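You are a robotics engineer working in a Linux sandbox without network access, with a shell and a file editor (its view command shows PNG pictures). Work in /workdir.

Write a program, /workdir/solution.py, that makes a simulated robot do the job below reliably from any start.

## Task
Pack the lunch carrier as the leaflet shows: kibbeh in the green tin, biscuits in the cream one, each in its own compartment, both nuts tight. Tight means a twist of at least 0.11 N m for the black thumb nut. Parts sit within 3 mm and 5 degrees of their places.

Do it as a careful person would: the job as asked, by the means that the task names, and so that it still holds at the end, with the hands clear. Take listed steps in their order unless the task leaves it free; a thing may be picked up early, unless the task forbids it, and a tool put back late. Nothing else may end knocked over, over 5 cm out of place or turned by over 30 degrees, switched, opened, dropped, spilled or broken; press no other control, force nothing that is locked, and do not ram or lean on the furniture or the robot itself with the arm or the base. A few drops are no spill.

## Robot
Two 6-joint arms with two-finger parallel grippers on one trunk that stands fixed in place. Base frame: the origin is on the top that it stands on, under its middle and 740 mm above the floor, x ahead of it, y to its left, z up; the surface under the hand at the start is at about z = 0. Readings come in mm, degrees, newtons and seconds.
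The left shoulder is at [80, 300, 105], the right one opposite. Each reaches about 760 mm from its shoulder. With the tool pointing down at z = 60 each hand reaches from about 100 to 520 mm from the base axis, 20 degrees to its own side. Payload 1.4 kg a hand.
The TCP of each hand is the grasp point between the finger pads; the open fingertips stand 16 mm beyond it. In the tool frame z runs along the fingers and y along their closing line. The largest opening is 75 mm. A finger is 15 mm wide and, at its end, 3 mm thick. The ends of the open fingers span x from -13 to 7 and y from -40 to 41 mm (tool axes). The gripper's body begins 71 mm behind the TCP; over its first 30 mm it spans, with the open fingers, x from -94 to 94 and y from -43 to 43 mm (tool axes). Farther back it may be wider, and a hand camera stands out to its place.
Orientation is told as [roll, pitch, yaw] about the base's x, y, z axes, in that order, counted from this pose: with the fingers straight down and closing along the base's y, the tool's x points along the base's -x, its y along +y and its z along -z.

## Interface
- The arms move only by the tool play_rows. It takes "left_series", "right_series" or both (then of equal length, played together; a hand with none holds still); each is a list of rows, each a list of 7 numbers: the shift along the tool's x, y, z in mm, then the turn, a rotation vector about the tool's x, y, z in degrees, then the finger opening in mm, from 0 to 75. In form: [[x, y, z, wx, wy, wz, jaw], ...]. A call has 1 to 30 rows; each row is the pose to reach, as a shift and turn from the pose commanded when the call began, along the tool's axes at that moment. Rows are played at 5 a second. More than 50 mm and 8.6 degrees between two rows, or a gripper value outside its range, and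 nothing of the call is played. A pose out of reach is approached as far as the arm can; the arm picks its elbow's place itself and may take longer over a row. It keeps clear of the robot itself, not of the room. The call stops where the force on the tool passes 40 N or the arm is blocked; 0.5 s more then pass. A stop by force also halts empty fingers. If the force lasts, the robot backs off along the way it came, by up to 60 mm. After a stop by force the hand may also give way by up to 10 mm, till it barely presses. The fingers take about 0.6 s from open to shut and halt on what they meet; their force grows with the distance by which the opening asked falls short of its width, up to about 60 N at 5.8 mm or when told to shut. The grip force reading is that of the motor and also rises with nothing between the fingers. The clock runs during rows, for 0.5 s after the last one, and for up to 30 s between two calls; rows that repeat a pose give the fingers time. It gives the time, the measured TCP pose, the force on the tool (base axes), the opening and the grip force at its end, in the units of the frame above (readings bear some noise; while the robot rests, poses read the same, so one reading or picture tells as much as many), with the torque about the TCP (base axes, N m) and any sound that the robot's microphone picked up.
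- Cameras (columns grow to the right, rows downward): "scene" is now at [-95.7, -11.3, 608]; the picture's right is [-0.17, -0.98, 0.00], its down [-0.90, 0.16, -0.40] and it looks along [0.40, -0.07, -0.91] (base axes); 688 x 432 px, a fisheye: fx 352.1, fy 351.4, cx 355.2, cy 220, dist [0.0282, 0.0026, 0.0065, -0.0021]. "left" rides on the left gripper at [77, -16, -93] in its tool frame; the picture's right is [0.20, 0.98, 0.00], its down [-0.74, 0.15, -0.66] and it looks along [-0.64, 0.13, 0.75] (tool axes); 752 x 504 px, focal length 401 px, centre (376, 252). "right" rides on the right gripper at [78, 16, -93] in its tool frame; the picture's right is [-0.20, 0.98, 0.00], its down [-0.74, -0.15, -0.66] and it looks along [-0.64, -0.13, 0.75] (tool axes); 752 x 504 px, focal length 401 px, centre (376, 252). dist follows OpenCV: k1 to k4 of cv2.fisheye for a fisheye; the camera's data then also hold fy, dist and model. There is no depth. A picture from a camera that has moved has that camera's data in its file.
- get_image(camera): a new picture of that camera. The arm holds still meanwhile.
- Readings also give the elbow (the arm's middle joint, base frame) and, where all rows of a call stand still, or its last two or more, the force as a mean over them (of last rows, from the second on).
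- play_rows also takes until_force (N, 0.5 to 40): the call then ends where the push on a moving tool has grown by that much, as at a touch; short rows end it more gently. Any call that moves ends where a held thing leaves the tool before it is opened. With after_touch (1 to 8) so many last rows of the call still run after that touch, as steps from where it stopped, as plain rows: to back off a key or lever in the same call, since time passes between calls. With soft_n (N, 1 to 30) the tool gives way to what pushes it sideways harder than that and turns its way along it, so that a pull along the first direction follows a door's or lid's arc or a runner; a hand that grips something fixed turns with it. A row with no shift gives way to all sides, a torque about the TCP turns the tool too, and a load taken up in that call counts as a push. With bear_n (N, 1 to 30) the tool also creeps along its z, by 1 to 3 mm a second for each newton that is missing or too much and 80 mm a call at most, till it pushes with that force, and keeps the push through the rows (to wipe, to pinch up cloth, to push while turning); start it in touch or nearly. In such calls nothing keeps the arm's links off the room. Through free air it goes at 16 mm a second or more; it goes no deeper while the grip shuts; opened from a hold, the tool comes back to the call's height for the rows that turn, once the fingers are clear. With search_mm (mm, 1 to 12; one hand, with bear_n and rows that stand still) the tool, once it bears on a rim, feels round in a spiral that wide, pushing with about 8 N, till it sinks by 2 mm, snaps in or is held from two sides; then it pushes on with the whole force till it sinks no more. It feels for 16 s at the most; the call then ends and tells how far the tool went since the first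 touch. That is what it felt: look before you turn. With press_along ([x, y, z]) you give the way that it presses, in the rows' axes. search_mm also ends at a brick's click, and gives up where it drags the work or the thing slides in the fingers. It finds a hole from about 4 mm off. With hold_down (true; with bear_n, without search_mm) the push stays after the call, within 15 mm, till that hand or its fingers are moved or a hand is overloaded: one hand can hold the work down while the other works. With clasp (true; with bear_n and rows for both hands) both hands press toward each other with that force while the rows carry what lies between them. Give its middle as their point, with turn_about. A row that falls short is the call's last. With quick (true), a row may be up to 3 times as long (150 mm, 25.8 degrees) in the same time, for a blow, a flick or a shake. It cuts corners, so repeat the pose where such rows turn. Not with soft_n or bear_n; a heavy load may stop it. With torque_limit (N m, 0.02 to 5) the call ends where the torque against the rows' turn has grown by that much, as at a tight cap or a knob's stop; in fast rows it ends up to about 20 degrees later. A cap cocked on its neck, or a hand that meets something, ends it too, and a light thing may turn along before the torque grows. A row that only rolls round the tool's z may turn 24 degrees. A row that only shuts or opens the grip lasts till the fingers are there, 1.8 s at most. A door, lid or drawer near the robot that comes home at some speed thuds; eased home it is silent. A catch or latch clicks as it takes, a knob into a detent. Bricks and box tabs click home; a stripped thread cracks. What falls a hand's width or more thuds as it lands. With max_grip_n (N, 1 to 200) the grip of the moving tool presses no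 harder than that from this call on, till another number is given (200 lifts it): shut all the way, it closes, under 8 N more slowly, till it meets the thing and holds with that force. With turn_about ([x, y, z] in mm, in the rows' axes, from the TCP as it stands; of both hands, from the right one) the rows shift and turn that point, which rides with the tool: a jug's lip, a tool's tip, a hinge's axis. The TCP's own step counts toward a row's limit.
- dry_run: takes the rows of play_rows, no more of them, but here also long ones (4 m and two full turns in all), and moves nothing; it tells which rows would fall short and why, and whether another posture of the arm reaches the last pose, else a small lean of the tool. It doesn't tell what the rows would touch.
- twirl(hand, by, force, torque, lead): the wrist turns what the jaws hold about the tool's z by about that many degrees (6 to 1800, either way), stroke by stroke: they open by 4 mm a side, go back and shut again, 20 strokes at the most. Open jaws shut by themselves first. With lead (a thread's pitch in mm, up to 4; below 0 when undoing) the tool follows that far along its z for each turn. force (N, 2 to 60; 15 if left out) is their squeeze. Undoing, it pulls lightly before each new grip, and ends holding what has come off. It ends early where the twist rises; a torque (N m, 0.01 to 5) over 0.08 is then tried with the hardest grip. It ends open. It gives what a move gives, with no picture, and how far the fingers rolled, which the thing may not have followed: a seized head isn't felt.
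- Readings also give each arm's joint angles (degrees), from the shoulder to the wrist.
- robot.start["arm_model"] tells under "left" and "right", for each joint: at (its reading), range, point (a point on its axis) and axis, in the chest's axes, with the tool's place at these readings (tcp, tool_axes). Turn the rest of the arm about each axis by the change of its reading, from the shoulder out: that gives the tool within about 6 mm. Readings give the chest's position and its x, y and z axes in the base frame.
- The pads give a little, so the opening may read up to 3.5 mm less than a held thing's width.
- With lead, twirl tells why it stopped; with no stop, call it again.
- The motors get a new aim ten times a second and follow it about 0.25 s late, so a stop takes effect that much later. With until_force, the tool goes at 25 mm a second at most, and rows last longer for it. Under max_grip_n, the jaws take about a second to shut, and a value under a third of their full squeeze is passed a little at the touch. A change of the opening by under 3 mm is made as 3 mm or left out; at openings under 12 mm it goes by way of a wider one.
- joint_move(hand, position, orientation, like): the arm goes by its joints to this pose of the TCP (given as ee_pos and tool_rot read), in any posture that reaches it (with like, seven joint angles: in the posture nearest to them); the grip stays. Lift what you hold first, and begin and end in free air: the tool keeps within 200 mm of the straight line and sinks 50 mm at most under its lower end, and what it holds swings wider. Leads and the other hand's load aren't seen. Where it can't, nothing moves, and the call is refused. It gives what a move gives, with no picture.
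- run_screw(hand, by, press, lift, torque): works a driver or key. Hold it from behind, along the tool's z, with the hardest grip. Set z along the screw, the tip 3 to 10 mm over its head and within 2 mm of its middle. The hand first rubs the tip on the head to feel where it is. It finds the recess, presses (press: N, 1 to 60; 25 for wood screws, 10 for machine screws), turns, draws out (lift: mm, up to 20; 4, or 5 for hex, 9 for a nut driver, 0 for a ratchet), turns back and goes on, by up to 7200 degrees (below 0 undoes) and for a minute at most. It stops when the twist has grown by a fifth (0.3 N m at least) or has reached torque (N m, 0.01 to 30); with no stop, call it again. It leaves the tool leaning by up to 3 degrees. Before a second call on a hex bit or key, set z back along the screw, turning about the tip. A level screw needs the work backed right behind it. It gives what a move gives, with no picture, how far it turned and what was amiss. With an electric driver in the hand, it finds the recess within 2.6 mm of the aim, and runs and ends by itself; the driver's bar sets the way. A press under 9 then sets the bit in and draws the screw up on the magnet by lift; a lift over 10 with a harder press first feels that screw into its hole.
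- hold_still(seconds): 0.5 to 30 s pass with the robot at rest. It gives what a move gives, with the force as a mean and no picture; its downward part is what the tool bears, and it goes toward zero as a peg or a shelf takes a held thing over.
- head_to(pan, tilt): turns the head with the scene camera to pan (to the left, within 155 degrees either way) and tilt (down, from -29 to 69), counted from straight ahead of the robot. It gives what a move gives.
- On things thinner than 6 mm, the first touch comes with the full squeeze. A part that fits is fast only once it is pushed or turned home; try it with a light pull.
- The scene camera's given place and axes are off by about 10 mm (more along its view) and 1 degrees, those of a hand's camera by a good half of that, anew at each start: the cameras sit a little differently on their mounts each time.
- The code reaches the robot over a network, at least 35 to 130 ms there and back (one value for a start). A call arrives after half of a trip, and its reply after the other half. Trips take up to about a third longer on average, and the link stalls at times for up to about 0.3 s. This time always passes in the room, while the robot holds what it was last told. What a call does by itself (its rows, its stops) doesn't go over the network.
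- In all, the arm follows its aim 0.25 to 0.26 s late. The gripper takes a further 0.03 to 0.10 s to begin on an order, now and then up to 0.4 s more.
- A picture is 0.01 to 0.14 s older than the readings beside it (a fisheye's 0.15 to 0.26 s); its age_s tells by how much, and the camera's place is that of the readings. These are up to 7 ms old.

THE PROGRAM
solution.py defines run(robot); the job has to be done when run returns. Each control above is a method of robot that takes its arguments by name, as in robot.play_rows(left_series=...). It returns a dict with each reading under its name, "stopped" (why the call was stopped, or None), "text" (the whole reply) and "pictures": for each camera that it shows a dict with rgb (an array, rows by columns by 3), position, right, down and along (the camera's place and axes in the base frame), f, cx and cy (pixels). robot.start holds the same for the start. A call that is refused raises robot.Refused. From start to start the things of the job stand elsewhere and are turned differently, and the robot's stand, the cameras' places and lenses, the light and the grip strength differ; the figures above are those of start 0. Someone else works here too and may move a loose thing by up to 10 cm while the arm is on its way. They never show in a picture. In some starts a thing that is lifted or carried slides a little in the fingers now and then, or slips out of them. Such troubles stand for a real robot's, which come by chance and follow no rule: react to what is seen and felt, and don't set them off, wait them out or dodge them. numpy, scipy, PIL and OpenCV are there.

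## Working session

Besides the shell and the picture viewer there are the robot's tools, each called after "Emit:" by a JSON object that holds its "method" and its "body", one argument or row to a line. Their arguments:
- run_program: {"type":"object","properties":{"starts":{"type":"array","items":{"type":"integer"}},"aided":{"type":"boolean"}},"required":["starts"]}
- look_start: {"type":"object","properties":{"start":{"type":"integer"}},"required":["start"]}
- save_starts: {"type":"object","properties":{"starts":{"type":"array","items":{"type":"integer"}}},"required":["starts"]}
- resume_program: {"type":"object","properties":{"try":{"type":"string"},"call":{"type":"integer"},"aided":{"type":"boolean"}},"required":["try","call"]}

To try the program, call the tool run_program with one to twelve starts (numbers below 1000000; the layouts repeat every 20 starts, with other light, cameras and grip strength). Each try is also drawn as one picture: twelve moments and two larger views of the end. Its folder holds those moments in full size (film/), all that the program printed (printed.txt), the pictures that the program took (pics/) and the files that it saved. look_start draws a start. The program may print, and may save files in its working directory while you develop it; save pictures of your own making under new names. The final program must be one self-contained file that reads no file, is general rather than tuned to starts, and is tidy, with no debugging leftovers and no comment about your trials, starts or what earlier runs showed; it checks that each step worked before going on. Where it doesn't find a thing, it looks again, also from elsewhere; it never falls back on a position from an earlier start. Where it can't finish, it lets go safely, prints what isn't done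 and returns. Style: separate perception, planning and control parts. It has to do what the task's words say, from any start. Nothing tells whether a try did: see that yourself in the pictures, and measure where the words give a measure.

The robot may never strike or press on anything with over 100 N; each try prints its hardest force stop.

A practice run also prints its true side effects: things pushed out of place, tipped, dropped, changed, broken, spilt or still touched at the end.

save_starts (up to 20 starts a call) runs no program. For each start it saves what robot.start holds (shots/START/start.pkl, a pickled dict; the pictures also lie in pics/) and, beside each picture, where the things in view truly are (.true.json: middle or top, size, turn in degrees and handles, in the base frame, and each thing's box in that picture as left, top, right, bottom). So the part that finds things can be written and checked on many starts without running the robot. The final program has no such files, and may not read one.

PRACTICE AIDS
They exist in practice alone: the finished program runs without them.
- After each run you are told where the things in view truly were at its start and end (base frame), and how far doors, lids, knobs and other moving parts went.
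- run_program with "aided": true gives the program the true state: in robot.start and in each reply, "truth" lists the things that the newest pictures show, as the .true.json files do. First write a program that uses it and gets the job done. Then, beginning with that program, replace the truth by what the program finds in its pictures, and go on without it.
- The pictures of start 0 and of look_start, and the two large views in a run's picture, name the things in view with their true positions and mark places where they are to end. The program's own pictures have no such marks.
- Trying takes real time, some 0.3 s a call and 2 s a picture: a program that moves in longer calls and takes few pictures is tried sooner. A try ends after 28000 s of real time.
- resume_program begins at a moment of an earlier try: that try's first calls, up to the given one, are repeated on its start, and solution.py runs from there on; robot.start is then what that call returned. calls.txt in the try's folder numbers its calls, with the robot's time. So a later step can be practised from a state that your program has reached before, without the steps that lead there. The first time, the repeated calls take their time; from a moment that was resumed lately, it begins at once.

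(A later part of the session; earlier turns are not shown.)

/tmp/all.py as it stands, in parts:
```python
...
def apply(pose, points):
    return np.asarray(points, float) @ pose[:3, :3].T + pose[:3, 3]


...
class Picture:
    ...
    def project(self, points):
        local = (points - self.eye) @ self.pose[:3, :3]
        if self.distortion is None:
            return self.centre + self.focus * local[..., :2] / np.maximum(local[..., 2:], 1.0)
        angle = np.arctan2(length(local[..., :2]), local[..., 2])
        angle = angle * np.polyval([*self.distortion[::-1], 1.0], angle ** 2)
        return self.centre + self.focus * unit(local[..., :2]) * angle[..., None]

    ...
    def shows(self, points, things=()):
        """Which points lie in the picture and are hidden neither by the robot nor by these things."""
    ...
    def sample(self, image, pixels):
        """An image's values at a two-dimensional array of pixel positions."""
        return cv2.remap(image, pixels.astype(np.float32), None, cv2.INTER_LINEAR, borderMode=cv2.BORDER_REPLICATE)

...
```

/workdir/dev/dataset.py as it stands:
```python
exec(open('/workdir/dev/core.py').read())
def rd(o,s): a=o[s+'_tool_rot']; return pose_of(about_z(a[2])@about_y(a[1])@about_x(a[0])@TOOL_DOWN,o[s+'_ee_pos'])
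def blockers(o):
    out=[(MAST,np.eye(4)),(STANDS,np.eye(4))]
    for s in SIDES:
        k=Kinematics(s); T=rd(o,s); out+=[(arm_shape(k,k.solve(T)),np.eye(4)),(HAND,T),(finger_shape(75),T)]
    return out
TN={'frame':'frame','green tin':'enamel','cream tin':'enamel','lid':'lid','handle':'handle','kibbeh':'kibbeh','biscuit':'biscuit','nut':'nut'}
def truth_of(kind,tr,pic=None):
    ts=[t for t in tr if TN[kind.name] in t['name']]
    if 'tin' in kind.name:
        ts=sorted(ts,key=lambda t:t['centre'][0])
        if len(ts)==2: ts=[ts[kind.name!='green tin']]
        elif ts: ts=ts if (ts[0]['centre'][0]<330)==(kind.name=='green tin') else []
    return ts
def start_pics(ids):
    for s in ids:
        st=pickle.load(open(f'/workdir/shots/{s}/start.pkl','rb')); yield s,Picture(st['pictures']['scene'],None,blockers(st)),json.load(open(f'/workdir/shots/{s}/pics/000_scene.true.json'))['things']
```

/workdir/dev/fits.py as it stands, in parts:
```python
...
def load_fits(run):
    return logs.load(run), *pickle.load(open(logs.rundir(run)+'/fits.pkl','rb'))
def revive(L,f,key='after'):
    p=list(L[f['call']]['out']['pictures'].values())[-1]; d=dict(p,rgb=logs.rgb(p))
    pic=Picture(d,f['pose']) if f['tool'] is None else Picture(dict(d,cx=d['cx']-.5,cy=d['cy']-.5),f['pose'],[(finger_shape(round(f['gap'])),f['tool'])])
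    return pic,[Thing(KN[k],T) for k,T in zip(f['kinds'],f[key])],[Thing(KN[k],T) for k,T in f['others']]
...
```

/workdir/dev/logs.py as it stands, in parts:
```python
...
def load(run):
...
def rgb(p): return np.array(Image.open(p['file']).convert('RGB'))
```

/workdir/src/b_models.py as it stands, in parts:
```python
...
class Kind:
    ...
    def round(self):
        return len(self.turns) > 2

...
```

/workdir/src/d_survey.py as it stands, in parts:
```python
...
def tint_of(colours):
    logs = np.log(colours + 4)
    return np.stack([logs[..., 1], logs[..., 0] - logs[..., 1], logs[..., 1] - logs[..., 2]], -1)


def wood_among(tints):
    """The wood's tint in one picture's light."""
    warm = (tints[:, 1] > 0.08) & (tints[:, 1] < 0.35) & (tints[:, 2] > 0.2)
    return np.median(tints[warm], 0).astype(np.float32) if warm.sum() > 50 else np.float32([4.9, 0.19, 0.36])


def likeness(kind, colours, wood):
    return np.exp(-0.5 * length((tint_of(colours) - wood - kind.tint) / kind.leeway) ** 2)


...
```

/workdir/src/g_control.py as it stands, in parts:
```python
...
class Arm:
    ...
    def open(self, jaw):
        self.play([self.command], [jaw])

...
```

```bash
cd /workdir; cat src/g_control.py src/h_job.py; cat dev/tail.py; cat mk.sh
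```

```text
# ======================================================================================
# Control
# ======================================================================================

class Trouble(Exception):
    """A step did not go as planned."""


class Halt(Trouble):
    """The robot ended a move early."""


class Arm:
    """Moves one arm. Poses are true ones, unless they are called readings or commands."""

    ROW = np.array([30.0, 6.5])
    ROWS_PER_CALL = 26

    def __init__(self, robot, side):
        self.robot, self.side = robot, side
        self.calibration = Calibration(side)
        self.kinematics = self.calibration.kinematics
        self.note(robot.start)
        self.command = self.reading
        self.calibration.home = self.joints
        self.jaw = 75.0
        self.hold = None

    def note(self, reply):
        roll, pitch, yaw = reply[f"{self.side}_tool_rot"]
        self.reading = pose_of(about_z(yaw) @ about_y(pitch) @ about_x(roll) @ TOOL_DOWN, reply[f"{self.side}_ee_pos"])
        self.gap = float(reply[f"{self.side}_finger_gap"])
        self.squeeze = float(reply[f"{self.side}_finger_force"])
        self.moment = float(reply[f"{self.side}_moment"][2])

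    @property
    def joints(self):
        return self.kinematics.solve(self.reading)

    @property
    def pose(self):
        return self.calibration.true_pose(self.reading)

    def reading_for(self, pose):
        joints = self.calibration.joints_for(pose)
        if joints is None:
            raise Trouble(f"the {self.side} arm does not reach that far")
        return self.kinematics.forward(joints)

    def play(self, commands, jaws=None, **options):
        """Plays commanded poses, each with an opening, and raises Halt if the robot ends them early."""
        rows = list(zip(commands, jaws or itertools.repeat(self.jaw)))
        for first in range(0, len(rows), self.ROWS_PER_CALL):
            batch = rows[first:first + self.ROWS_PER_CALL]
            series = [[*untwist(inverse(self.command) @ command).tolist(), float(jaw)] for command, jaw in batch]
            try:
                reply = self.robot.play_rows(**{f"{self.side}_series": series}, **options)
            except self.robot.Refused as refusal:
                raise Halt(str(refusal)) from refusal
            self.note(reply)
            self.command, self.jaw = batch[-1]
            reason = reply["stopped"] or next((f"{key}: {reply[key]}" for key in reply if "out of reach" in key), None)
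            if reason or np.any(np.array(gap_between(self.command, self.reading)) > (15, 5)):
                self.command = self.reading
            if reason:
                raise Halt(reason)

    def travel(self, postures, jaw=None):
        """Goes through postures, easing off and in."""
        postures = [self.kinematics.solve(self.command), *postures]
        joints = np.concatenate([np.linspace(first, second, 20) for first, second in zip(postures, postures[1:])])
        poses = [self.kinematics.forward(posture) for posture in joints]
        effort = np.cumsum([0] + [np.max(gap_between(*pair) / self.ROW) + 1e-6 for pair in zip(poses, poses[1:])])
        count = int(effort[-1]) + 3
        strides = np.minimum(np.minimum(np.arange(count), np.arange(count)[::-1]) + 1, 3)
        marks = np.cumsum(strides) / strides.sum() * effort[-1]
        rows = np.stack([np.interp(marks, effort, column) for column in joints.T], 1)
        self.play([self.kinematics.forward(row) for row in rows], [jaw] * count if jaw else None)

    def move(self, pose, step=10.0):
        """Goes a short way in a straight line, allowing for the present lag."""
        end = nudged(self.command, nudge_between(self.reading, self.reading_for(pose)))
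        count = int(np.max(np.array(gap_between(self.command, end)) / (step, 4))) + 1
        self.play([blend(self.command, end, (index + 1) / count) for index in range(count)])

    def rise(self, height):
        self.move(shift(z=height) @ self.pose)

    def descend(self, goal, step=3.0):
        """Goes down the vertical through a pose, steering by the readings; tells how far above it that ended."""
        height = self.pose[2, 3] - goal[2, 3]
        marks = [self.reading_for(shift(z=above) @ goal) for above in np.linspace(height, 0, int(abs(height) / step) + 2)]
        for here, ahead in zip(marks, marks[1:]):
            error = nudge_between(self.reading, here)
            if -error[2] > 2.4 + 0.04 * (marks[0][2, 3] - here[2, 3]):
                break
            self.play([nudged(self.command, error * [0.7, 0.7, 0, 0.7, 0.7, 0.7] + nudge_between(here, ahead))])
        return self.pose[2, 3] - goal[2, 3]

    def open(self, jaw):
        self.play([self.command], [jaw])

    def grip(self, handling):
        """Shuts the fingers; on soft things, a little more at each try until they just press."""
        if not handling.soft:
            return self.open(0)
        for jaw in np.arange(34.5, handling.gaps[0], -0.5):
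            self.open(38.5)
            self.open(jaw)
            if self.squeeze > 1.5:
                break

    def feels(self, handling):
        """Whether the fingers read as they do on such a thing."""
        return handling.gaps[0] <= self.gap <= handling.gaps[1]

    def shot(self):
        self.note(self.robot.hold_still(seconds=0.5))
        return Shot(self.robot.get_image(camera=self.side)["pictures"][self.side], self.reading, self.gap)

    def look(self):
        return self.calibration.picture(self.shot())


class Crew:
    """Both arms: one works, along clear routes, while the other is parked."""

    def __init__(self, robot, scene):
        self.arms = {side: Arm(robot, side) for side in SIDES}
        self.scene = scene
        self.planner = Planner(scene, {side: arm.calibration for side, arm in self.arms.items()})

    @property
    def joints(self):
        return {side: arm.joints for side, arm in self.arms.items()}

    def lead(self, arm, joints, jaw=None):
        load = None if arm.hold is None else (self.scene.held.shape, arm.hold)
        route = self.planner.room(arm.side).route(arm.joints, joints, round(max(jaw or 0, arm.gap)), load)
        if route is None:
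            raise Trouble(f"the {arm.side} arm has no clear way")
        arm.travel(route[1:], jaw)

    def park(self, *sides):
        for side in sides or SIDES:
            if np.abs(self.arms[side].joints - PARKED).max() > 3:
                self.lead(self.arms[side], PARKED)

    def go(self, arm, joints, jaw=None):
        self.park(*[side for side in SIDES if side != arm.side])
        self.lead(arm, joints, jaw)

    def reach(self, arm, pose, jaw=None):
        joints = arm.calibration.joints_for(pose)
        if arm.kinematics.margin(joints) < -1:
            raise Trouble(f"the {arm.side} arm does not reach that far")
        self.go(arm, joints, jaw)


# ======================================================================================
# The job: looking about
# ======================================================================================

class Failure(Exception):
    """The job cannot be finished."""


class Lookout:
    """Moves the cameras about, to find things and to learn the robot's errors."""

    def __init__(self, robot, crew):
        self.robot, self.crew = robot, crew
        self.scene, self.planner = crew.scene, crew.planner
        self.head_error = np.eye(4)

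    def head_picture(self):
        blockers = [(MAST, np.eye(4)), (STANDS, np.eye(4))]
        for arm in self.crew.arms.values():
            blockers += [(arm_shape(arm.kinematics, arm.joints), np.eye(4)), (HAND, arm.pose), (finger_shape(75), arm.pose)]
        picture = Picture(self.robot.get_image(camera="scene")["pictures"]["scene"], None, blockers)
        picture.pose = picture.pose @ self.head_error
        return picture

    def take_stock(self, picture):
        overhead = Overhead(picture)
        self.scene.discover(picture, overhead=overhead)
        self.scene.map_clutter(overhead)

    def begin(self):
        """Finds the things roughly, calibrates the arms and the head on the large ones, and finds the rest anew."""
        self.crew.park()
        self.robot.head_to(pan=0, tilt=64)
        self.robot.hold_still(seconds=0.5)
        self.take_stock(self.head_picture())
        if self.scene.carrier is None:
            self.search(FRAME)
        adjustment = Adjustment([arm.calibration for arm in self.crew.arms.values()])
        large = [thing for thing in self.scene.things if not thing.kind.small]
        for arm in self.crew.arms.values():
            shots = []
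            for joints, jaw in zip(self.planner.tour(arm.side, arm.joints), itertools.cycle((75, 55, 25))):
                self.crew.go(arm, joints, jaw)
                shots.append(arm.shot())
            arm.calibration.fit_mount(shots)
            if sum(adjustment.observe(arm.calibration, shot, large) for shot in shots) < 4:
                raise Trouble(f"the {arm.side} camera saw too little to be calibrated")
        self.crew.park()
        picture = self.head_picture()
        self.head_error = head_correction(picture, list(adjustment.anchors))
        picture.pose = picture.pose @ self.head_error
        self.scene.loose = [thing for thing in self.scene.loose if thing in adjustment.anchors]
        self.take_stock(picture)

    def survey(self):
        self.crew.park()
        self.take_stock(self.head_picture())

    def inspect(self, point, distances=(230, 280)):
        """A hand camera's picture of a point, or None if neither arm can show it."""
        found = self.planner.viewpoint(point, distances, self.crew.joints)
        if found is None:
            return None
        arm = self.crew.arms[found[0]]
        self.crew.go(arm, found[1], 75)
        return arm.look()

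    def search(self, kind):
        """Looks from one place after another until a missing thing of this kind turns up."""
        lacking = self.scene.lacking(kind)
        for picture in self.outlooks():
            self.scene.discover(picture)
            if self.scene.lacking(kind) < lacking:
                return
        raise Failure(f"a {kind.name} is nowhere to be seen")

    def outlooks(self):
        self.crew.park()
        yield self.head_picture()
        for azimuth in (10, -75):
            for arm in self.crew.arms.values():
                self.crew.lead(arm, np.array([azimuth, *PARKED[1:]]))
            yield self.head_picture()
        for x, y in sorted(itertools.product((-20, 130, 280, 430), range(-540, 541, 180)), key=lambda p: abs(p[1]) - p[0]):
            picture = self.inspect(np.array([x, y, 10.0]))
            if picture:
                yield picture


# ======================================================================================
# The job: packing
# ======================================================================================

class Packer:
    """Brings the parts to their seats."""

    NUDGES = ((0, 0), (0, 0), (1.5, 0), (-1.5, 0), (0, 1.5), (0, -1.5))

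    def __init__(self, crew, lookout):
        self.crew, self.lookout = crew, lookout
        self.scene, self.planner = crew.scene, crew.planner

    def advance(self, kind):
        """Takes a thing of this kind to its seat, or a step nearer to it."""
        if self.scene.held is None:
            self.fetch(kind)
        for arm in self.crew.arms.values():
            if arm.hold is not None:
                choice = self.planner.seating(arm.side, kind, arm.hold)[1]
                if choice:
                    self.seat(arm, *choice)
                else:
                    self.set_down(arm)

    def choose(self, things):
        pick = self.planner.next_pick(things, self.crew.joints)
        if pick is None:
            raise Failure(f"neither arm can get hold of the {things[0].kind.name}")
        return pick

    def fetch(self, kind):
        handling = HANDLING[kind]
        if not self.scene.loose_ones(kind):
            self.lookout.search(kind)
        pick = self.choose(self.scene.loose_ones(kind))
        arm, thing = self.crew.arms[pick.side], pick.thing
        self.crew.reach(arm, way_to(thing, pick.grasp)[0], handling.opening)
        if not self.scene.update(arm.look(), thing):
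            raise Trouble(f"the {kind.name} is not where it was")
        pick = self.choose([thing])
        if pick.side != arm.side:
            return
        self.crew.reach(arm, way_to(thing, pick.grasp)[1])
        if not self.scene.follow(arm.look(), thing, 4 * STEP_DOUBT):
            raise Trouble(f"the {kind.name} has moved")
        _, hovering, gripping = way_to(thing, pick.grasp)
        if arm.descend(gripping) > 3.5:
            raise Trouble(f"the fingers met something above the {kind.name}")
        arm.grip(handling)
        if not arm.feels(handling):
            arm.open(handling.opening)
            raise Trouble(f"the fingers missed the {kind.name}")
        self.scene.take(thing)
        arm.hold = inverse(pick.grasp)
        arm.move(hovering)
        self.check_hold(arm)

    def check_hold(self, arm):
        """Measures how the thing lies in the fingers, and gives the picture."""
        picture = arm.look()
        held = self.scene.held
        held.pose = arm.pose @ arm.hold
        if not (arm.feels(HANDLING[held.kind]) and self.scene.follow_held(picture, arm.pose)):
            raise Trouble(f"the {held.kind.name} has left the fingers")
        arm.hold = inverse(arm.pose) @ held.pose
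        return picture

    def measure_carrier(self, picture, unsure=None):
        if not self.scene.carrier.measure(picture, [self.scene.held] if self.scene.held else [], unsure):
            raise Trouble("the carrier is not where it was")

    def line_up(self, arm, seat, goal):
        """Brings the held part over its seat by sight, and gives the tool's pose with the part seated."""
        for attempt in range(5):
            self.measure_carrier(self.check_hold(arm))
            _, hovering, seated = way_into(self.scene.carrier.frame, seat, goal, arm.hold)
            error = nudge_between(arm.pose, hovering)
            if attempt and length(error[:2]) < 1.5 and length(error[3:]) < 1.0:
                break
            if error[2] > -3:
                arm.move(shift(z=6) @ hovering)
            arm.descend(hovering, 2.5)
        return seated

    def seat(self, arm, seat, goal):
        carrier, thing = self.scene.carrier, self.scene.held
        handling = HANDLING[thing.kind]
        carrier.loosen()
        self.crew.reach(arm, way_into(carrier.frame, seat, goal, arm.hold)[0])
        for nudge in self.NUDGES:
            seated = shift(*carrier.frame.pose[:3, :2] @ nudge) @ self.line_up(arm, seat, goal)
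            hovering = arm.pose
            if self.insert(arm, seat, seated):
                break
            arm.move(shift(z=6) @ hovering)
        else:
            raise Trouble(f"the {thing.kind.name} does not go in")
        self.let_go(arm)
        seat.thing = thing
        arm.move(way_to(Thing(thing.kind, thing.pose), inverse(thing.pose) @ arm.pose)[1])
        self.measure_carrier(arm.look(), seat)
        if not carrier.accept(seat):
            self.scene.loose.append(thing)
            raise Trouble(f"the {thing.kind.name} does not sit as it should")

    def insert(self, arm, seat, seated):
        """Lowers the held part into its seat; False if it is caught on the way."""
        if HANDLING[seat.kind].soft:
            return arm.descend(shift(z=2) @ seated, 2.5) < 3
        depth = seat.entry - seat.pose[2, 3]
        if depth > 12:
            if arm.descend(shift(z=depth - 7) @ seated, 2.0) > 2.4:
                return False
            hold = arm.hold
            self.measure_carrier(self.check_hold(arm))
            if gap_between(hold, arm.hold)[1] > 1.6:
                return False
        return arm.descend(seated, 2.5) < 3

    def back_off(self, arm):
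        """Lifts the hand straight out of whatever it is in, and finds out whether it still holds its thing."""
        shapes = [(finger_shape(round(arm.gap)), arm.pose)]
        if arm.hold is not None:
            shapes.append((self.scene.held.shape, arm.pose @ arm.hold))
        elif arm.jaw < 36:
            arm.open(arm.gap + 8)
        tops = [thing.top for thing in self.scene.near(arm.pose[:3, 3], 30, self.scene.held)]
        height = max(tops, default=30) + 8 - min(shape.lowest(pose) for shape, pose in shapes)
        while height > 0 and arm.kinematics.margin(arm.calibration.joints_for(shift(z=height) @ arm.pose)) < 0:
            height -= 5
        if height > 0:
            arm.rise(height)
        if arm.hold is not None:
            try:
                self.check_hold(arm)
            except Trouble:
                arm.hold = self.scene.held = None

    def let_go(self, arm):
        thing = self.scene.held
        thing.pose = arm.pose @ arm.hold
        arm.hold = self.scene.held = None
        arm.open(HANDLING[thing.kind].release)

    def set_down(self, arm):
        """Puts the held thing on a free spot of the table."""
        thing = self.scene.held
        pose = self.planner.stopover(arm.side, thing, arm.hold)
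        if pose is None:
            raise Failure(f"there is no place to put the {thing.kind.name} down")
        self.crew.reach(arm, shift(z=45) @ pose @ inverse(arm.hold))
        tool = pose @ inverse(arm.hold)
        self.check_hold(arm)
        tool = shift(z=thing.shape.lowest(pose) - thing.shape.lowest(tool @ arm.hold)) @ tool
        arm.move(shift(z=16) @ tool)
        arm.descend(tool, 2.0)
        self.let_go(arm)
        arm.open(HANDLING[thing.kind].opening)
        thing.doubt = doubt_of([3, 3, 2, 2, 2, 2])
        self.scene.loose.append(thing)
        arm.move(shift(z=45) @ tool)


# ======================================================================================
# The job: the nuts
# ======================================================================================

class Fastener:
    """Runs the nuts down their posts and tightens them."""

    def __init__(self, crew, packer):
        self.crew, self.packer = crew, packer
        self.scene, self.planner = crew.scene, crew.planner


# ======================================================================================
# The job as a whole
# ======================================================================================

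class Job:
    def __init__(self, robot):
        self.scene = Scene()
        self.crew = Crew(robot, self.scene)
        self.lookout = Lookout(robot, self.crew)
        self.packer = Packer(self.crew, self.lookout)
        self.fastener = Fastener(self.crew, self.packer)

        self.patience = 6

    def do(self):
        self.lookout.begin()
        for seat in self.scene.carrier.seats:
            while self.scene.carrier.free_seats(seat.kind):
                try:
                    self.packer.advance(seat.kind)
                except Trouble as trouble:
                    self.recover(trouble)
        self.crew.park()

    def recover(self, trouble):
        self.patience -= 1
        if self.patience < 0:
            raise Failure(str(trouble))
        for arm in self.crew.arms.values():
            self.packer.back_off(arm)
        if self.scene.held is None:
            self.lookout.survey()


def run(robot):
    Job(robot).do()

# ---------------- development only ----------------
import pickle, time, traceback, sys
np.set_printoptions(suppress=True, precision=1, linewidth=200)
class Logged:
    def __init__(s, robot):
        s._r = robot; s.start = robot.start; s.Refused = robot.Refused; s.log = [dict(call='start', kw={}, out=s._strip(robot.start))]; s.truth = robot.start.get('truth'); s.time = 0
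    def _strip(s, o):
        o = dict(o); o.pop('text', None) if not o.get('stopped') else None
        if o.get('pictures'): o['pictures'] = {k: {a: b for a, b in p.items() if a != 'rgb'} for k, p in o['pictures'].items()}
        return o
    def __getattr__(s, name):
        f = getattr(s._r, name)
        def call(**kw):
            try: o = f(**kw)
            except s._r.Refused as e:
                s.log.append(dict(call=name, kw=kw, refused=str(e))); trace('REFUSED', e); raise
            for p in (o.get('pictures') or {}).values(): p['call'] = len(s.log)
            s.log.append(dict(call=name, kw=kw, out=s._strip(o))); s.time = o.get('time_s', s.time)
            if o.get('truth'): s.truth = o['truth']
            odd = {k: v for k, v in o.items() if v and (k in ('stopped', 'heard') or 'reach' in k)}
            if odd: trace('!!', odd)
            return o
        return call
    def things(s, name):
        t = s.truth or []; t = t['things'] if isinstance(t, dict) else t
        return [x for x in t if name in x['name']]
TRACE = open('trace.txt', 'w'); FITS = []; T0 = time.time()
def trace(*a): print(len(R.log)-1, f'{R.time:.0f}s', *a, file=TRACE, flush=True)
TN = {'frame': 'frame', 'green tin': 'enamel', 'cream tin': 'enamel', 'lid': 'lid', 'handle': 'handle', 'kibbeh': 'kibbeh', 'biscuit': 'biscuit', 'nut': 'nut'}
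def versus(t):
    c = [x for x in R.things(TN[t.kind.name])]
    if not c: return f'{t.kind.name} {t.middle} t{tilt_of(t.pose):.0f}'
    x = min(c, key=lambda x: length(x['centre']-t.middle))
    return f"{t.kind.name} err{t.middle-x['centre']}" + ('' if t.kind.round else f" y{wrap(yaw_of(t.pose)-x['yaw'],180):.1f}") + f" t{tilt_of(t.pose):.1f}/{x['tilt']}"
_pinit = Picture.__init__
def _pi(self, shot, *a, **k): _pinit(self, shot, *a, **k); self.call = shot.get('call', 0)
Picture.__init__ = _pi
_fit = fit
def fit(picture, things, doubt, play=None, others=()):
    before = [t.pose for t in things]; r = _fit(picture, things, doubt, play, others); who = sys._getframe(1).f_code.co_name
    if isinstance(things[0].kind, Kind):
        hand = picture.distortion is None
        FITS.append(dict(call=picture.call, who=who, pose=picture.pose, tool=picture.blockers[0][1] if hand else None, gap=2*picture.blockers[0][0].solids[0].corners[:, 1].min() if hand else 0, kinds=[t.kind.name for t in things], before=before,
                         after=[t.pose for t in things], others=[(t.kind.name, t.pose) for t in others], doubt=doubt, play=play, match=r.match, evidence=r.evidence))
        if hand and who != 'observe' and (who != 'identify' or r.overall > .4): trace(f' fit{len(FITS)-1}', who, f'm{r.overall:.2f}', versus(things[0]), *([versus(things[-1])] if len(things) > 1 else []))
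    return r
def traced(cls, name, after=None, before=None):
    f = getattr(cls, name)
    def g(self, *a, **k):
        if before: trace(name, before(self, *a, **k))
        try: r = f(self, *a, **k)
        except Exception as e:
            if not getattr(e, 'told', 0): trace('TROUBLE' if isinstance(e, Trouble) else 'ERROR', name, repr(e)[:300]); e.told = 1
            raise
        if after: trace(name, after(self, r, *a, **k))
        return r
    setattr(cls, name, g)
def snap(name):
    j = JOB[0]; car = j.scene.carrier
    SNAPS[len(R.log)-1] = dict(name=name, arms={s: dict(errors=a.calibration.errors, mount=a.calibration.mount, command=a.command, jaw=a.jaw, hold=a.hold) for s, a in j.crew.arms.items()}, head=j.lookout.head_error,
        loose=[(t.kind.name, t.pose, t.doubt) for t in j.scene.loose], held=j.scene.held and (j.scene.held.kind.name, j.scene.held.pose, None), clutter=j.scene.clutter,
        frame=car and car.frame.pose, seats=car and [(s.pose, s.thing is not None) for s in car.seats])
    return name
SNAPS = {}; JOB = []
_jinit = Job.__init__
def _ji(self, robot): _jinit(self, robot); JOB.append(self)
Job.__init__ = _ji
traced(Lookout, 'take_stock', lambda s, r, p: '; '.join(versus(t) for t in s.scene.things))
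traced(Lookout, 'search', None, lambda s, k: k.name)
traced(Adjustment, 'observe', lambda s, r, c, *a: f'{c.side} {r} {c.errors}')
traced(Packer, 'advance', None, lambda s, k: snap(k.name))
traced(Packer, 'choose', lambda s, r, t: f'{r.side} lean{180-tilt_of(r.thing.pose@r.grasp):.0f} cost{r.cost:.1f} at{r.thing.middle}')
traced(Packer, 'seat', None, lambda s, arm, seat, goal: f'{seat.pose[:3,3]} heading{yaw_of(goal@inverse(arm.hold)@pose_of(TOOL_DOWN)):.0f}')
traced(Packer, 'set_down', None, lambda s, arm: '')
traced(Arm, 'descend', lambda s, r, goal, *a: f'left {r:.1f} err{nudge_between(goal, s.pose)}')
traced(Arm, 'grip', lambda s, r, h: f'jaw{s.jaw} gap{s.gap} f{s.squeeze}')
traced(Carrier, 'accept', lambda s, r, seat: f'{r}', lambda s, seat: f'{untwist(inverse(seat.pose)@s.local(seat.thing.pose))}')
_run = run
def run(robot):
    global R
    R = Logged(robot)
    try: (globals().get('experiment') or _run)(R)
    except Exception: trace(traceback.format_exc()[-900:]); print(traceback.format_exc()[-300:])
    finally:
        trace(f'END real {time.time()-T0:.0f}s cpu {time.process_time():.0f}s'); pickle.dump(R.log, open('log.pkl', 'wb')); pickle.dump((FITS, SNAPS), open('fits.pkl', 'wb'))
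#!/bin/bash
# usage: mk.sh [exp/file.py]  -> solution.py with the development tail;  mk.sh final -> without
if [ "$1" = final ]; then cat src/*.py > solution.py; else cat src/*.py dev/tail.py $1 > solution.py; fi
python -c "import ast;ast.parse(open('solution.py').read())"; python -m pyflakes solution.py 2>/dev/null | head
```

```bash
cd /workdir; cat dev/tr.sh dev/fits.py dev/show.py dev/core.py; ls runs | tail -12; ls runs/029_start2; grep -n -E "TROUBLE|ERROR|!!|END" runs/029_start2/trace.txt | cut -c1-200; echo; grep -n -E "TROUBLE|ERROR|!!|END" runs/029_start5/trace.txt | cut -c1-200
```

```text
#!/bin/bash
# usage: tr.sh RUN from to
awk -v a=$2 -v b=$3 '$1>=a && $1<=b && $1+0==$1' /workdir/runs/$1/trace.txt | sed -E 's/ [0-9]+s / /; s/ +/ /g; s/\[ /[/g' | cut -c1-${4:-170}
# usage: fits.py RUN cols N.. (overlay of logged fits; Nb = before the fit; Nf = full picture)
exec(open('/workdir/dev/dataset.py').read())
KN={k.name:k for k in KINDS}
def load_fits(run):
    return logs.load(run), *pickle.load(open(logs.rundir(run)+'/fits.pkl','rb'))
def revive(L,f,key='after'):
    p=list(L[f['call']]['out']['pictures'].values())[-1]; d=dict(p,rgb=logs.rgb(p))
    pic=Picture(d,f['pose']) if f['tool'] is None else Picture(dict(d,cx=d['cx']-.5,cy=d['cy']-.5),f['pose'],[(finger_shape(round(f['gap'])),f['tool'])])
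    return pic,[Thing(KN[k],T) for k,T in zip(f['kinds'],f[key])],[Thing(KN[k],T) for k,T in f['others']]
if __name__=='__main__' and sys.argv[0].endswith('fits.py'):
    L,F,S=load_fits(sys.argv[1]); cols=int(sys.argv[2]); ims=[]; n=len(sys.argv)-3
    for a in sys.argv[3:]:
        f=F[int(a.rstrip('bf'))]; pic,th,ot=revive(L,f,'before' if 'b' in a else 'after')
        ims.append(overlay(pic,th,ot,crop='f' not in a,size=(1300/cols,min(1300/cols*.75,900/((n+cols-1)//cols)))))
    sheet(ims,cols,sys.argv[3:])
import sys; sys.path.insert(0,'/workdir/dev')
import os; os.path.exists("/tmp/a.png") and os.remove("/tmp/a.png")
import logs, numpy as np, cv2
from PIL import Image
# usage: show.py run cols "call[,x0,y0,x1,y1,zoom[,gamma]]" | "call@scale" ...  (hand pictures upright; call = index in my log)
L=logs.load(sys.argv[1]); cols=int(sys.argv[2]); ims=[]
for a in sys.argv[3:]:
    sc=1
    if '@' in a: a,sc=a.split('@'); sc=float(sc)
    v=a.split(','); k,p=list(L[int(v[0])]['out']['pictures'].items())[0]; im=logs.rgb(p)
    if im.shape[0]==504: im=im[::-1,::-1]
    if len(v)>1:
        x0,y0,x1,y1=map(int,v[1:5]); sc=float(v[5]); im=im[y0:y1,x0:x1]
        if len(v)>6: im=(255*(im/255.)**float(v[6])).astype(np.uint8)
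    im=cv2.resize(np.ascontiguousarray(im),None,fx=sc,fy=sc,interpolation=cv2.INTER_CUBIC if sc>=1 else cv2.INTER_AREA)
    cv2.putText(im,v[0]+' '+k,(3,12),0,0.45,(255,0,255),1); ims.append(im)
w=max(i.shape[1] for i in ims); h=max(i.shape[0] for i in ims)
S=np.zeros((h*((len(ims)+cols-1)//cols),w*cols,3),np.uint8)
for k,im in enumerate(ims): S[(k//cols)*h:(k//cols)*h+im.shape[0],(k%cols)*w:(k%cols)*w+im.shape[1]]=im
Image.fromarray(S).save('/tmp/a.png')
import glob, sys, os
sys.path.insert(0,'/workdir/dev')
exec(compile(''.join(open(f).read() for f in sorted(glob.glob('/workdir/src/*.py'))),'/tmp/all.py','exec'))
open('/tmp/all.py','w').write(''.join(open(f).read() for f in sorted(glob.glob('/workdir/src/*.py'))))
import pickle, json, time, logs
from PIL import Image
np.set_printoptions(suppress=True, precision=2, linewidth=200)
def overlay(pic, things, others=(), zoom=2, crop=True, pad=25, gamma=0.7, size=None):
    o = Outline(pic, things, others); im = (255*(pic.rgb/255)**gamma).astype(np.uint8)
    lo = np.maximum(o.pixels.min(0)-pad, 0).astype(int) if crop and len(o.pixels) else np.zeros(2, int); hi = np.minimum(o.pixels.max(0)+pad, pic.size).astype(int) if crop and len(o.pixels) else pic.size
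    if size: zoom = min(size[0]/(hi-lo)[0], size[1]/(hi-lo)[1])
    im = cv2.resize(im[lo[1]:hi[1], lo[0]:hi[0]], None, fx=zoom, fy=zoom, interpolation=cv2.INTER_CUBIC)
    for p, out in zip((o.pixels-lo+.5)*zoom-.5, o.outer): cv2.circle(im, tuple((p*16).round().astype(int)), 14, (255,0,255) if out else (0,255,255), -1, cv2.LINE_AA, 4)
    return im[::-1, ::-1] if pic.distortion is None else im
def sheet(ims, cols, labels=None, name='/tmp/a.png'):
    w = max(i.shape[1] for i in ims); h = max(i.shape[0] for i in ims); S = np.zeros((h*((len(ims)+cols-1)//cols), w*cols, 3), np.uint8)
    for k, im in enumerate(ims):
        y, x = (k//cols)*h, (k%cols)*w; S[y:y+im.shape[0], x:x+im.shape[1]] = im
        if labels: cv2.putText(S, str(labels[k]), (x+3, y+13), 0, 0.45, (255,255,0), 1)
    Image.fromarray(S).save(name)
026_start1
026_start10
026_start11
026_start19
026_start3
026_start7
027_start7
028_start0
029_start0
029_start1
029_start2
029_start5
calls.txt
film
film.png
fits.pkl
log.pkl
pics
printed.txt
solution.py
trace.txt
56:175 227s TROUBLE seat Trouble('the kibbeh has left the fingers')
61:181 242s !! {'heard': 'thud'}
93:275 335s TROUBLE seat Trouble('the kibbeh has left the fingers')
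98:281 347s !! {'heard': 'thud'}
108:313 381s TROUBLE seat Trouble('the kibbeh has left the fingers')
113:319 396s !! {'heard': 'thud'}
150:383 463s TROUBLE advance Trouble('the kibbeh is not where it was')
163:418 507s TROUBLE seat Trouble('the kibbeh has left the fingers')
168:424 523s !! {'heard': 'thud'}
172:427 526s TROUBLE advance Trouble('the kibbeh is not where it was')
185:462 570s TROUBLE seat Trouble('the kibbeh has left the fingers')
210:462 570s END real 814s cpu 55s

47:161 211s !! {'stopped': 'stopped in row 1 (left hand): the held thing left the tool; the commanded pose is now the measured one'}
48:161 211s TROUBLE grip Halt('stopped in row 1 (left hand): the held thing left the tool; the commanded pose is now the measured one')
164:484 543s TROUBLE advance Trouble('the biscuit is not where it was')
176:489 556s TROUBLE advance Trouble('the biscuit is not where it was')
241:699 775s TROUBLE seat Trouble('the left arm has no clear way')
245:702 777s TROUBLE seat Trouble('the left arm has no clear way')
249:704 779s TROUBLE seat Trouble('the left arm has no clear way')
253:706 780s TROUBLE seat Trouble('the left arm has no clear way')
281:706 780s END real 1087s cpu 80s
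```

```bash
cd /workdir; dev/tr.sh 029_start2 140 320 150
```

```text
143 fit90 measure m0.73 frame err[2.4 0.1 -0.2] y-0.1 t0.7/0 green tin err[2.2 -0. -0.2] y-0.5 t0.8/0
143 accept [0.3 -0.6 0.1 -0.9 -0.3 -0.4]
143 accept True
143 advance kibbeh
143 choose left lean12 cost3.3 at[310.7 42.7 18.4]
146 fit91 fit_either_way m0.97 kibbeh err[1.5 -0.1 1.1] t0.4/0
146 fit92 fit_either_way m0.71 kibbeh err[-0.9 -0.8 3.9] t91.2/0
146 fit93 fit_either_way m0.97 kibbeh err[2.1 -0.3 -0.1] t0.9/0
146 fit94 fit_either_way m0.62 biscuit err[3.1 -1. -5.1] t0.9/0
146 choose left lean12 cost3.1 at[308.5 41.9 22.1]
149 fit95 follow m0.93 kibbeh err[1.9 0.2 0.9] t0.9/0
159 descend left 0.9 err[0.5 -0.6 0.9 -0. -0.1 0. ]
169 grip jaw32.5 gap32.6 f2.2
172 fit96 follow_held m0.94 kibbeh err[2.6 -0.6 1. ] t0.3/0
172 seat [-23. 23. 12.] heading-45
175 fit97 follow_held m0.90 kibbeh err[2.4 -0.4 -1.9] t0.7/1
175 TROUBLE seat Trouble('the kibbeh has left the fingers')
178 fit98 follow_held m0.92 kibbeh err[3.1 0.4 -1.7] t0.6/1
180 take_stock lid err[0.1 -2. -1.4] t0.6/0; handle err[0.9 -1.1 1.4] y-0.1 t0.6/0; cream tin err[7.9 3.6 -6.3] y2.4 t1.3/0; kibbeh err[1.5 2.3 3.7] t
180 advance kibbeh
180 choose left lean12 cost3.6 at[125.5 71.3 16.7]
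181 !! {'heard': 'thud'}
183 fit101 fit_either_way m0.92 kibbeh err[1. 0.2 3.2] t0.7/0
183 fit102 fit_either_way m0.67 kibbeh err[0.3 1.2 4.5] t91.3/0
183 fit103 fit_either_way m0.91 kibbeh err[32.3 -20.3 -13.5] t0.6/0
183 fit104 fit_either_way m0.44 kibbeh err[23.1 -93.9 -0.6] t0.4/0
183 choose left lean12 cost3.1 at[125. 69.2 16.2]
186 fit105 follow m0.92 kibbeh err[0.7 0. 3. ] t1.0/0
196 descend left 0.0 err[-0.2 -0.2 0. -0.1 0.1 -0. ]
206 grip jaw32.5 gap31.4 f6.5
209 fit106 follow_held m0.98 kibbeh err[1.7 -2.2 0.6] t3.7/0
209 seat [-23. -23. 12.] heading60
212 fit107 follow_held m0.92 kibbeh err[4.5 1.5 -1.8] t0.2/3
212 fit108 measure m0.77 frame err[2.9 1. -0.1] y-0.2 t0.9/0 green tin err[2.2 0.3 -0.1] y-0.3 t1.0/0
215 descend left -0.5 err[0.6 0.1 -0.5 0.2 0.1 0.1]
217 fit109 follow_held m0.95 kibbeh err[4. 1.4 -2. ] t0.5/4
217 fit110 measure m0.76 frame err[3. 1. -0.2] y-0.2 t0.9/0 green tin err[2.3 0.3 -0.3] y-0.3 t1.0/0
235 descend left 0.6 err[0.1 0.3 0.6 -0.2 -0.1 -0.2]
239 fit111 measure m0.76 frame err[2.9 1. -0. ] y-0.1 t0.8/0 kibbeh err[2.7 1.1 -0.3] t0.9/0
239 accept [-1. -2.3 -0.7 0. 0.3 0.1]
239 accept True
239 advance kibbeh
239 choose left lean12 cost3.5 at[379.1 41.7 20.9]
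242 fit112 fit_either_way m0.97 kibbeh err[1. -0.8 0.5] t0.5/0
242 fit113 fit_either_way m0.65 kibbeh err[-0.7 -0.8 2.5] t90.4/0
242 fit114 fit_either_way m0.70 biscuit err[0.7 -0.9 1. ] t1.6/0
242 choose left lean12 cost3.2 at[378. 41.2 21.5]
245 fit115 follow m0.94 kibbeh err[1.7 -0.1 0.3] t1.0/0
255 descend left -0.8 err[-0.8 0.4 -0.8 0.1 -0.2 0.3]
269 grip jaw31.5 gap31.7 f1.6
272 fit116 follow_held m0.97 kibbeh err[2.2 -0.4 -0.5] t0.4/0
272 seat [-23. 23. 12.] heading-45
275 fit117 follow_held m0.92 kibbeh err[2.7 -0.6 -1.8] t1.3/1
275 TROUBLE seat Trouble('the kibbeh has left the fingers')
278 fit118 follow_held m0.92 kibbeh err[3.3 -0.4 -1.3] t0.3/1
280 take_stock lid err[0.1 -2. -1.4] t0.6/0; handle err[0.9 -1.1 1.4] y-0.1 t0.6/0; cream tin err[7.9 3.6 -6.3] y2.4 t1.3/0; kibbeh err[3.8 -0.8 -3.9]
280 advance kibbeh
280 choose left lean12 cost3.6 at[233.6 435. 13.4]
281 !! {'heard': 'thud'}
283 fit120 fit_either_way m0.74 kibbeh err[3.8 4.8 -5.3] t2.0/0
283 fit121 fit_either_way m0.70 kibbeh err[3.3 4.1 -2.3] t90.8/0
283 choose left lean12 cost3.2 at[229.8 432.8 15.7]
286 fit122 follow m0.89 kibbeh err[2.1 2.5 0.1] t0.3/0
293 descend left 0.3 err[-0. 0.5 0.3 0.2 -0. 0.2]
307 grip jaw31.5 gap30.6 f7.1
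310 fit123 follow_held m0.94 kibbeh err[4.7 3.7 -1.5] t3.5/0
310 seat [-23. 23. 12.] heading-45
313 fit124 follow_held m0.88 kibbeh err[2.1 -1.7 -2.4] t2.8/5
313 TROUBLE seat Trouble('the kibbeh has left the fingers')
316 fit125 follow_held m0.93 kibbeh err[3.4 -1.4 -3.1] t0.5/5
318 take_stock lid err[0.1 -2. -1.4] t0.6/0; handle err[0.9 -1.1 1.4] y-0.1 t0.6/0; cream tin err[7.9 3.6 -6.3] y2.4 t1.3/0; kibbeh err[3.8 -0.8 -3.9]
318 advance kibbeh
318 choose left lean24 cost5.3 at[463.8 -13.8 17.1]
319 !! {'heard': 'thud'}
```

```bash
cd /workdir; cat dev/dataset.py dev/logs.py; cat > /tmp/t.py <<'E'
exec(open('/workdir/dev/fits.py').read().split("if __name__")[0])
L,F,S=load_fits('029_start2')
for i,f in enumerate(F):
    if f['tool'] is None or f['who'] not in('follow_held','follow'): continue
    pic,th,ot=revive(L,f); t=th[0]
    w=wood_among(tint_of(pic.rgb[::6, ::6].reshape(-1, 3)))
    pts=apply(t.pose,t.kind.patch); pts=pts[pic.shows(pts)]
    c=np.median(pic.sample(pic.rgb, pic.project(pts)[None])[0], 0)
    o=L[f['call']]['out']
    print(i,f['who'],t.kind.name,'wood',w,'tint',tint_of(c)-w,f"{likeness(t.kind,c,w):.4f}",f['match'],round(f['gap'],1))
E
python /tmp/t.py; python dev/fits.py 029_start2 2 96f 97f
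```

```text
exec(open('/workdir/dev/core.py').read())
def rd(o,s): a=o[s+'_tool_rot']; return pose_of(about_z(a[2])@about_y(a[1])@about_x(a[0])@TOOL_DOWN,o[s+'_ee_pos'])
def blockers(o):
    out=[(MAST,np.eye(4)),(STANDS,np.eye(4))]
    for s in SIDES:
        k=Kinematics(s); T=rd(o,s); out+=[(arm_shape(k,k.solve(T)),np.eye(4)),(HAND,T),(finger_shape(75),T)]
    return out
TN={'frame':'frame','green tin':'enamel','cream tin':'enamel','lid':'lid','handle':'handle','kibbeh':'kibbeh','biscuit':'biscuit','nut':'nut'}
def truth_of(kind,tr,pic=None):
    ts=[t for t in tr if TN[kind.name] in t['name']]
    if 'tin' in kind.name:
        ts=sorted(ts,key=lambda t:t['centre'][0])
        if len(ts)==2: ts=[ts[kind.name!='green tin']]
        elif ts: ts=ts if (ts[0]['centre'][0]<330)==(kind.name=='green tin') else []
    return ts
def start_pics(ids):
    for s in ids:
        st=pickle.load(open(f'/workdir/shots/{s}/start.pkl','rb')); yield s,Picture(st['pictures']['scene'],None,blockers(st)),json.load(open(f'/workdir/shots/{s}/pics/000_scene.true.json'))['things']
import glob, pickle, re, numpy as np
from PIL import Image
def rundir(run):
    return sorted(glob.glob(f'/workdir/runs/{run}*'))[0]
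def load(run):
    d=rundir(run); L=pickle.load(open(d+'/log.pkl','rb'))
    files=sorted(glob.glob(d+'/pics/*.png'), key=lambda f:int(re.match(r'\d+',f.split('/')[-1])[0]))
    by={k:[f for f in files if f.endswith(k+'.png')] for k in ('left','right','scene')}
    need={k:sum(k in (l.get('out',{}).get('pictures') or {}) for l in L) for k in by}
    for k in by: by[k]=by[k][len(by[k])-need[k]:]
    for l in L:
        for k,p in (l.get('out',{}).get('pictures') or {}).items(): p['file']=by[k].pop(0)
    return L
def rgb(p): return np.array(Image.open(p['file']).convert('RGB'))
80 follow green tin wood [4.91 0.14 0.31] tint [-0.88 -1.57  0.22] 0.6624 [0.83] 20.0
81 follow_held green tin wood [4.96 0.14 0.3 ] tint [-1.36 -1.48  0.22] 0.4105 [0.79] 2.0
82 follow_held green tin wood [4.5  0.18 0.36] tint [-1.61 -1.43  0.44] 0.0941 [0.83] 2.0
84 follow_held green tin wood [4.54 0.18 0.35] tint [-1.46 -1.5   0.35] 0.2007 [0.82] 2.0
86 follow_held green tin wood [4.61 0.18 0.35] tint [-1.51 -1.48  0.42] 0.1279 [0.82] 2.0
88 follow_held green tin wood [4.63 0.17 0.35] tint [-1.45 -1.46  0.39] 0.1689 [0.84] 2.0
95 follow kibbeh wood [4.8  0.14 0.32] tint [-0.53  0.38  0.07] 0.6526 [0.93] 46.0
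96 follow_held kibbeh wood [4.84 0.15 0.32] tint [-0.29  0.35  0.04] 0.2622 [0.94] 33.0
97 follow_held kibbeh wood [4.22 0.15 0.3 ] tint [-2.07  0.46 -0.09] 0.0016 [0.9] 33.0
98 follow_held kibbeh wood [4.5  0.16 0.32] tint [-2.3   0.67 -0.09] 0.0000 [0.92] 33.0
105 follow kibbeh wood [4.88 0.17 0.33] tint [-0.72  0.33 -0.06] 0.7024 [0.92] 46.0
106 follow_held kibbeh wood [4.83 0.16 0.33] tint [-0.91  0.33 -0.02] 0.8042 [0.98] 31.0
107 follow_held kibbeh wood [4.62 0.17 0.34] tint [-0.11  0.31  0.04] 0.0859 [0.92] 31.0
109 follow_held kibbeh wood [4.71 0.17 0.34] tint [-0.11  0.31  0.04] 0.0847 [0.95] 31.0
115 follow kibbeh wood [4.62 0.15 0.33] tint [-0.61  0.43  0.12] 0.7251 [0.94] 46.0
116 follow_held kibbeh wood [4.6  0.15 0.33] tint [-0.34  0.35 -0.01] 0.3076 [0.97] 32.0
117 follow_held kibbeh wood [4.22 0.15 0.3 ] tint [-2.21  0.36 -0.15] 0.0003 [0.92] 32.0
118 follow_held kibbeh wood [4.52 0.16 0.32] tint [-2.4   0.53 -0.11] 0.0000 [0.92] 32.0
122 follow kibbeh wood [4.91 0.15 0.31] tint [-0.78  0.4  -0.02] 0.9270 [0.89] 46.0
123 follow_held kibbeh wood [4.88 0.15 0.31] tint [-0.68  0.38  0.02] 0.8622 [0.94] 31.0
124 follow_held kibbeh wood [4.2  0.16 0.3 ] tint [-2.08  0.45 -0.12] 0.0014 [0.88] 31.0
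125 follow_held kibbeh wood [4.59 0.16 0.31] tint [-2.29  0.65 -0.09] 0.0000 [0.93] 31.0
138 follow kibbeh wood [4.61 0.12 0.3 ] tint [-0.52  0.37 -0.06] 0.5245 [0.92] 45.0
139 follow_held kibbeh wood [4.7  0.11 0.3 ] tint [-0.28  0.33 -0.07] 0.1865 [0.94] 32.0
140 follow_held kibbeh wood [4.44 0.17 0.35] tint [ 0.06  0.27 -0.13] 0.0144 [0.98] 32.0
142 follow_held kibbeh wood [4.49 0.18 0.35] tint [ 0.07  0.27 -0.13] 0.0133 [0.98] 32.0
159 follow kibbeh wood [4.95 0.14 0.3 ] tint [-0.83  0.34  0.01] 0.8914 [0.92] 46.0
160 follow_held kibbeh wood [4.95 0.14 0.3 ] tint [-0.81  0.31  0.02] 0.7776 [0.95] 31.0
161 follow_held kibbeh wood [4.28 0.16 0.3 ] tint [-2.2   0.53 -0.2 ] 0.0002 [0.85] 31.0
162 follow_held kibbeh wood [4.51 0.16 0.32] tint [-2.36  0.54 -0.19] 0.0000 [0.93] 31.0
172 follow kibbeh wood [4.94 0.14 0.3 ] tint [-0.87  0.34 -0.06] 0.7732 [0.95] 46.0
173 follow_held kibbeh wood [4.91 0.14 0.3 ] tint [-0.79  0.4  -0.  ] 0.9511 [0.95] 31.0
174 follow_held kibbeh wood [4.19 0.16 0.31] tint [-2.24  0.44 -0.23] 0.0001 [0.87] 31.0
```

View /tmp/a.png

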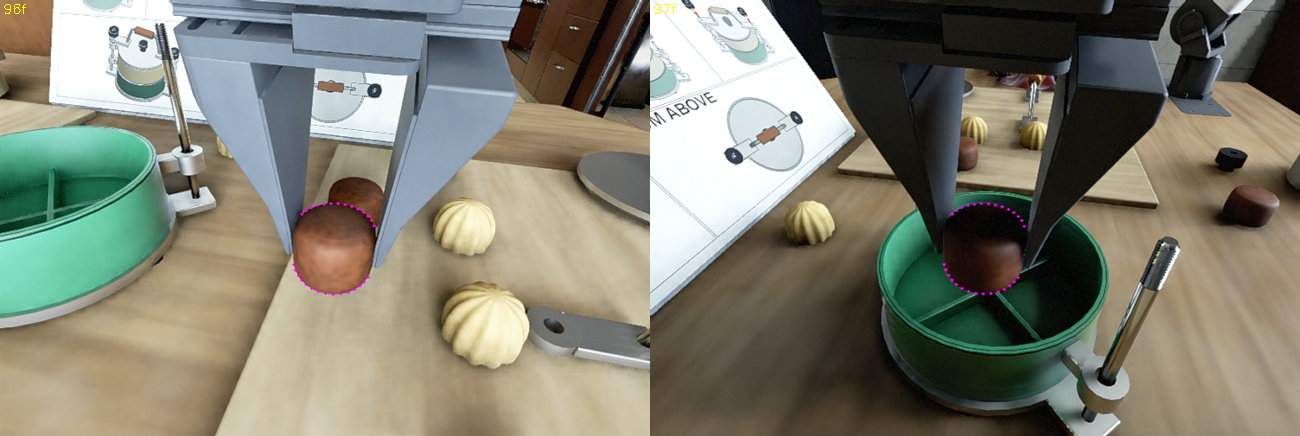

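```bash
cd /workdir; cat > dev/grips.py <<'E'
import sys,glob,pickle
for d in sorted(sum([glob.glob(f'/workdir/runs/{r}*') for r in sys.argv[1:]],[])):
    L=pickle.load(open(d+'/log.pkl','rb')); seq=[]; print(d[-11:])
    for i,l in enumerate(L):
        if l['call']!='play_rows' or 'out' not in l: continue
        k=[k for k in l['kw'] if 'series' in k][0]; s=k[:-7]; rows=l['kw'][k]; j=rows[-1][6]; o=l['out']
        still=max(abs(v) for v in rows[-1][:6])<1e-6
        if still and 28<j<36: seq.append(f"{j}:{o[s+'_finger_gap']}/{o[s+'_finger_force']}"+('!' if o['stopped'] else '')); first=i
        elif seq and not still and 28<j<36: seq.append(f"[{o[s+'_finger_gap']}/{o[s+'_finger_force']}]") if sum('[' in q for q in seq)<2 else None
        elif seq and not still: print(' ',first,s[0],' '.join(seq)); seq=[]
E
python dev/grips.py 029; grep -i -E "broken|dent|spoil" runs/029*/printed.txt | head; ls runs/029_start0/
```

```text
/029_start0
  170 l 34.5:34.3/0.0 34.0:34.3/0.1 33.5:33.3/0.1 33.0:33.3/0.0 32.5:32.3/0.6 32.0:32.2/0.1 31.5:31.2/0.0 31.0:31.2/0.1 30.5:30.2/0.0 30.0:30.2/0.1 29.5:29.3/0.1 [29.3/0.1] [29.3/0.5]
  206 l 34.5:34.2/0.0 34.0:34.2/0.1 33.5:33.3/0.9 33.0:33.5/0.0 32.5:32.6/1.5 32.0:32.1/3.0!
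  235 l 34.5:34.2/0.0 34.0:34.2/0.1 33.5:33.2/0.8 33.0:33.3/0.3 32.5:32.6/1.9 [32.6/1.6] [32.6/1.9]
  301 r 34.5:34.6/0.1 34.0:33.6/0.1 33.5:33.6/0.1 33.0:32.8/0.6 32.5:31.4/6.0 [31.4/5.7] [31.4/6.4]
  373 l 34.5:34.3/0.1 34.0:34.3/0.1 33.5:33.3/0.2 33.0:32.9/0.1 32.5:32.9/0.1 32.0:31.9/0.0 31.5:31.9/0.1 31.0:30.9/0.0 30.5:30.9/0.0 30.0:30.0/0.3 29.5:30.0/0.2 [30.0/0.2] [30.0/0.3]
  433 r 34.5:34.6/0.1 34.0:33.6/0.1 33.5:33.6/0.1 33.0:32.8/0.9 32.5:32.8/0.6 32.0:32.2/2.3 [32.2/2.0] [32.2/2.3]
/029_start1
/029_start2
  169 l 34.5:34.2/0.0 34.0:34.2/0.0 33.5:33.4/0.2 33.0:33.4/0.4 32.5:32.6/2.2 [32.6/1.9] [32.6/1.5]
  206 l 34.5:34.7/0.1 34.0:33.8/0.3 33.5:33.8/0.0 33.0:33.0/1.0 32.5:31.4/6.5 [31.4/6.6] [31.4/6.4]
  269 l 34.5:34.2/0.2 34.0:34.2/0.1 33.5:33.3/0.1 33.0:33.3/0.1 32.5:32.3/0.2 32.0:32.3/0.5 31.5:31.7/1.6 [31.7/1.9] [31.7/1.4]
  307 l 34.5:34.7/0.0 34.0:33.8/0.1 33.5:33.8/0.1 33.0:32.8/0.3 32.5:32.8/0.0 32.0:32.0/1.0 31.5:30.6/7.1 [30.6/7.5] [30.6/7.3]
  346 l 34.5:34.6/0.1 34.0:33.4/0.0 33.5:33.4/0.1 33.0:32.6/0.2 32.5:32.6/0.1 32.0:31.8/1.6 [31.8/2.2] [31.8/1.7]
  411 l 34.5:34.9/0.0 34.0:33.9/0.0 33.5:33.9/0.1 33.0:33.0/0.7 32.5:32.2/1.1 32.0:30.7/6.7 [30.7/6.0] [30.7/6.2]
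/029_start5
  161 l 34.5:34.0/0.0 34.0:34.0/0.2 33.5:32.9/0.5 33.0:33.3/0.2 32.5:32.6/1.5 32.0:32.2/3.3!
  190 r 34.5:34.8/0.0 34.0:34.0/0.1 33.5:34.0/0.0 33.0:32.9/0.4 32.5:31.1/5.5 [31.1/6.2] [31.1/6.5]
  248 l 34.5:34.0/0.0 34.0:34.0/0.1 33.5:32.9/0.2 33.0:33.3/0.2 32.5:32.6/1.8 [32.6/1.6] [32.6/1.5]
  312 r 34.5:34.0/0.0 34.0:34.0/0.0 33.5:33.3/0.0 33.0:33.3/0.0 32.5:32.2/0.1 32.0:32.6/0.4 31.5:31.8/1.5 31.0:31.4/4.0 [31.4/3.1] [31.4/3.3]
  371 r 34.5:34.4/0.1 34.0:34.4/0.0 33.5:33.3/0.1 33.0:33.7/0.5 32.5:32.6/1.3 32.0:32.2/3.2 [32.2/2.7] [32.2/2.6]
  520 r 34.5:34.0/0.0 34.0:34.0/0.2 33.5:33.3/0.0 33.0:33.3/0.1 32.5:32.6/1.0 32.0:32.6/0.2 31.5:31.8/2.2 [31.8/2.7] [31.8/2.6]
  585 l 34.5:34.0/0.0 34.0:34.0/0.0 33.5:32.9/0.2 33.0:32.9/0.1 32.5:32.6/2.5 [32.6/2.7] [32.6/2.7]
  630 l 34.5:34.4/0.1 34.0:33.7/0.0 33.5:33.7/0.1 33.0:32.6/1.1 32.5:32.9/0.0 32.0:32.6/3.0 [32.6/2.3] [32.6/2.9]
calls.txt
film
film.png
fits.pkl
log.pkl
pics
printed.txt
solution.py
trace.txt
```

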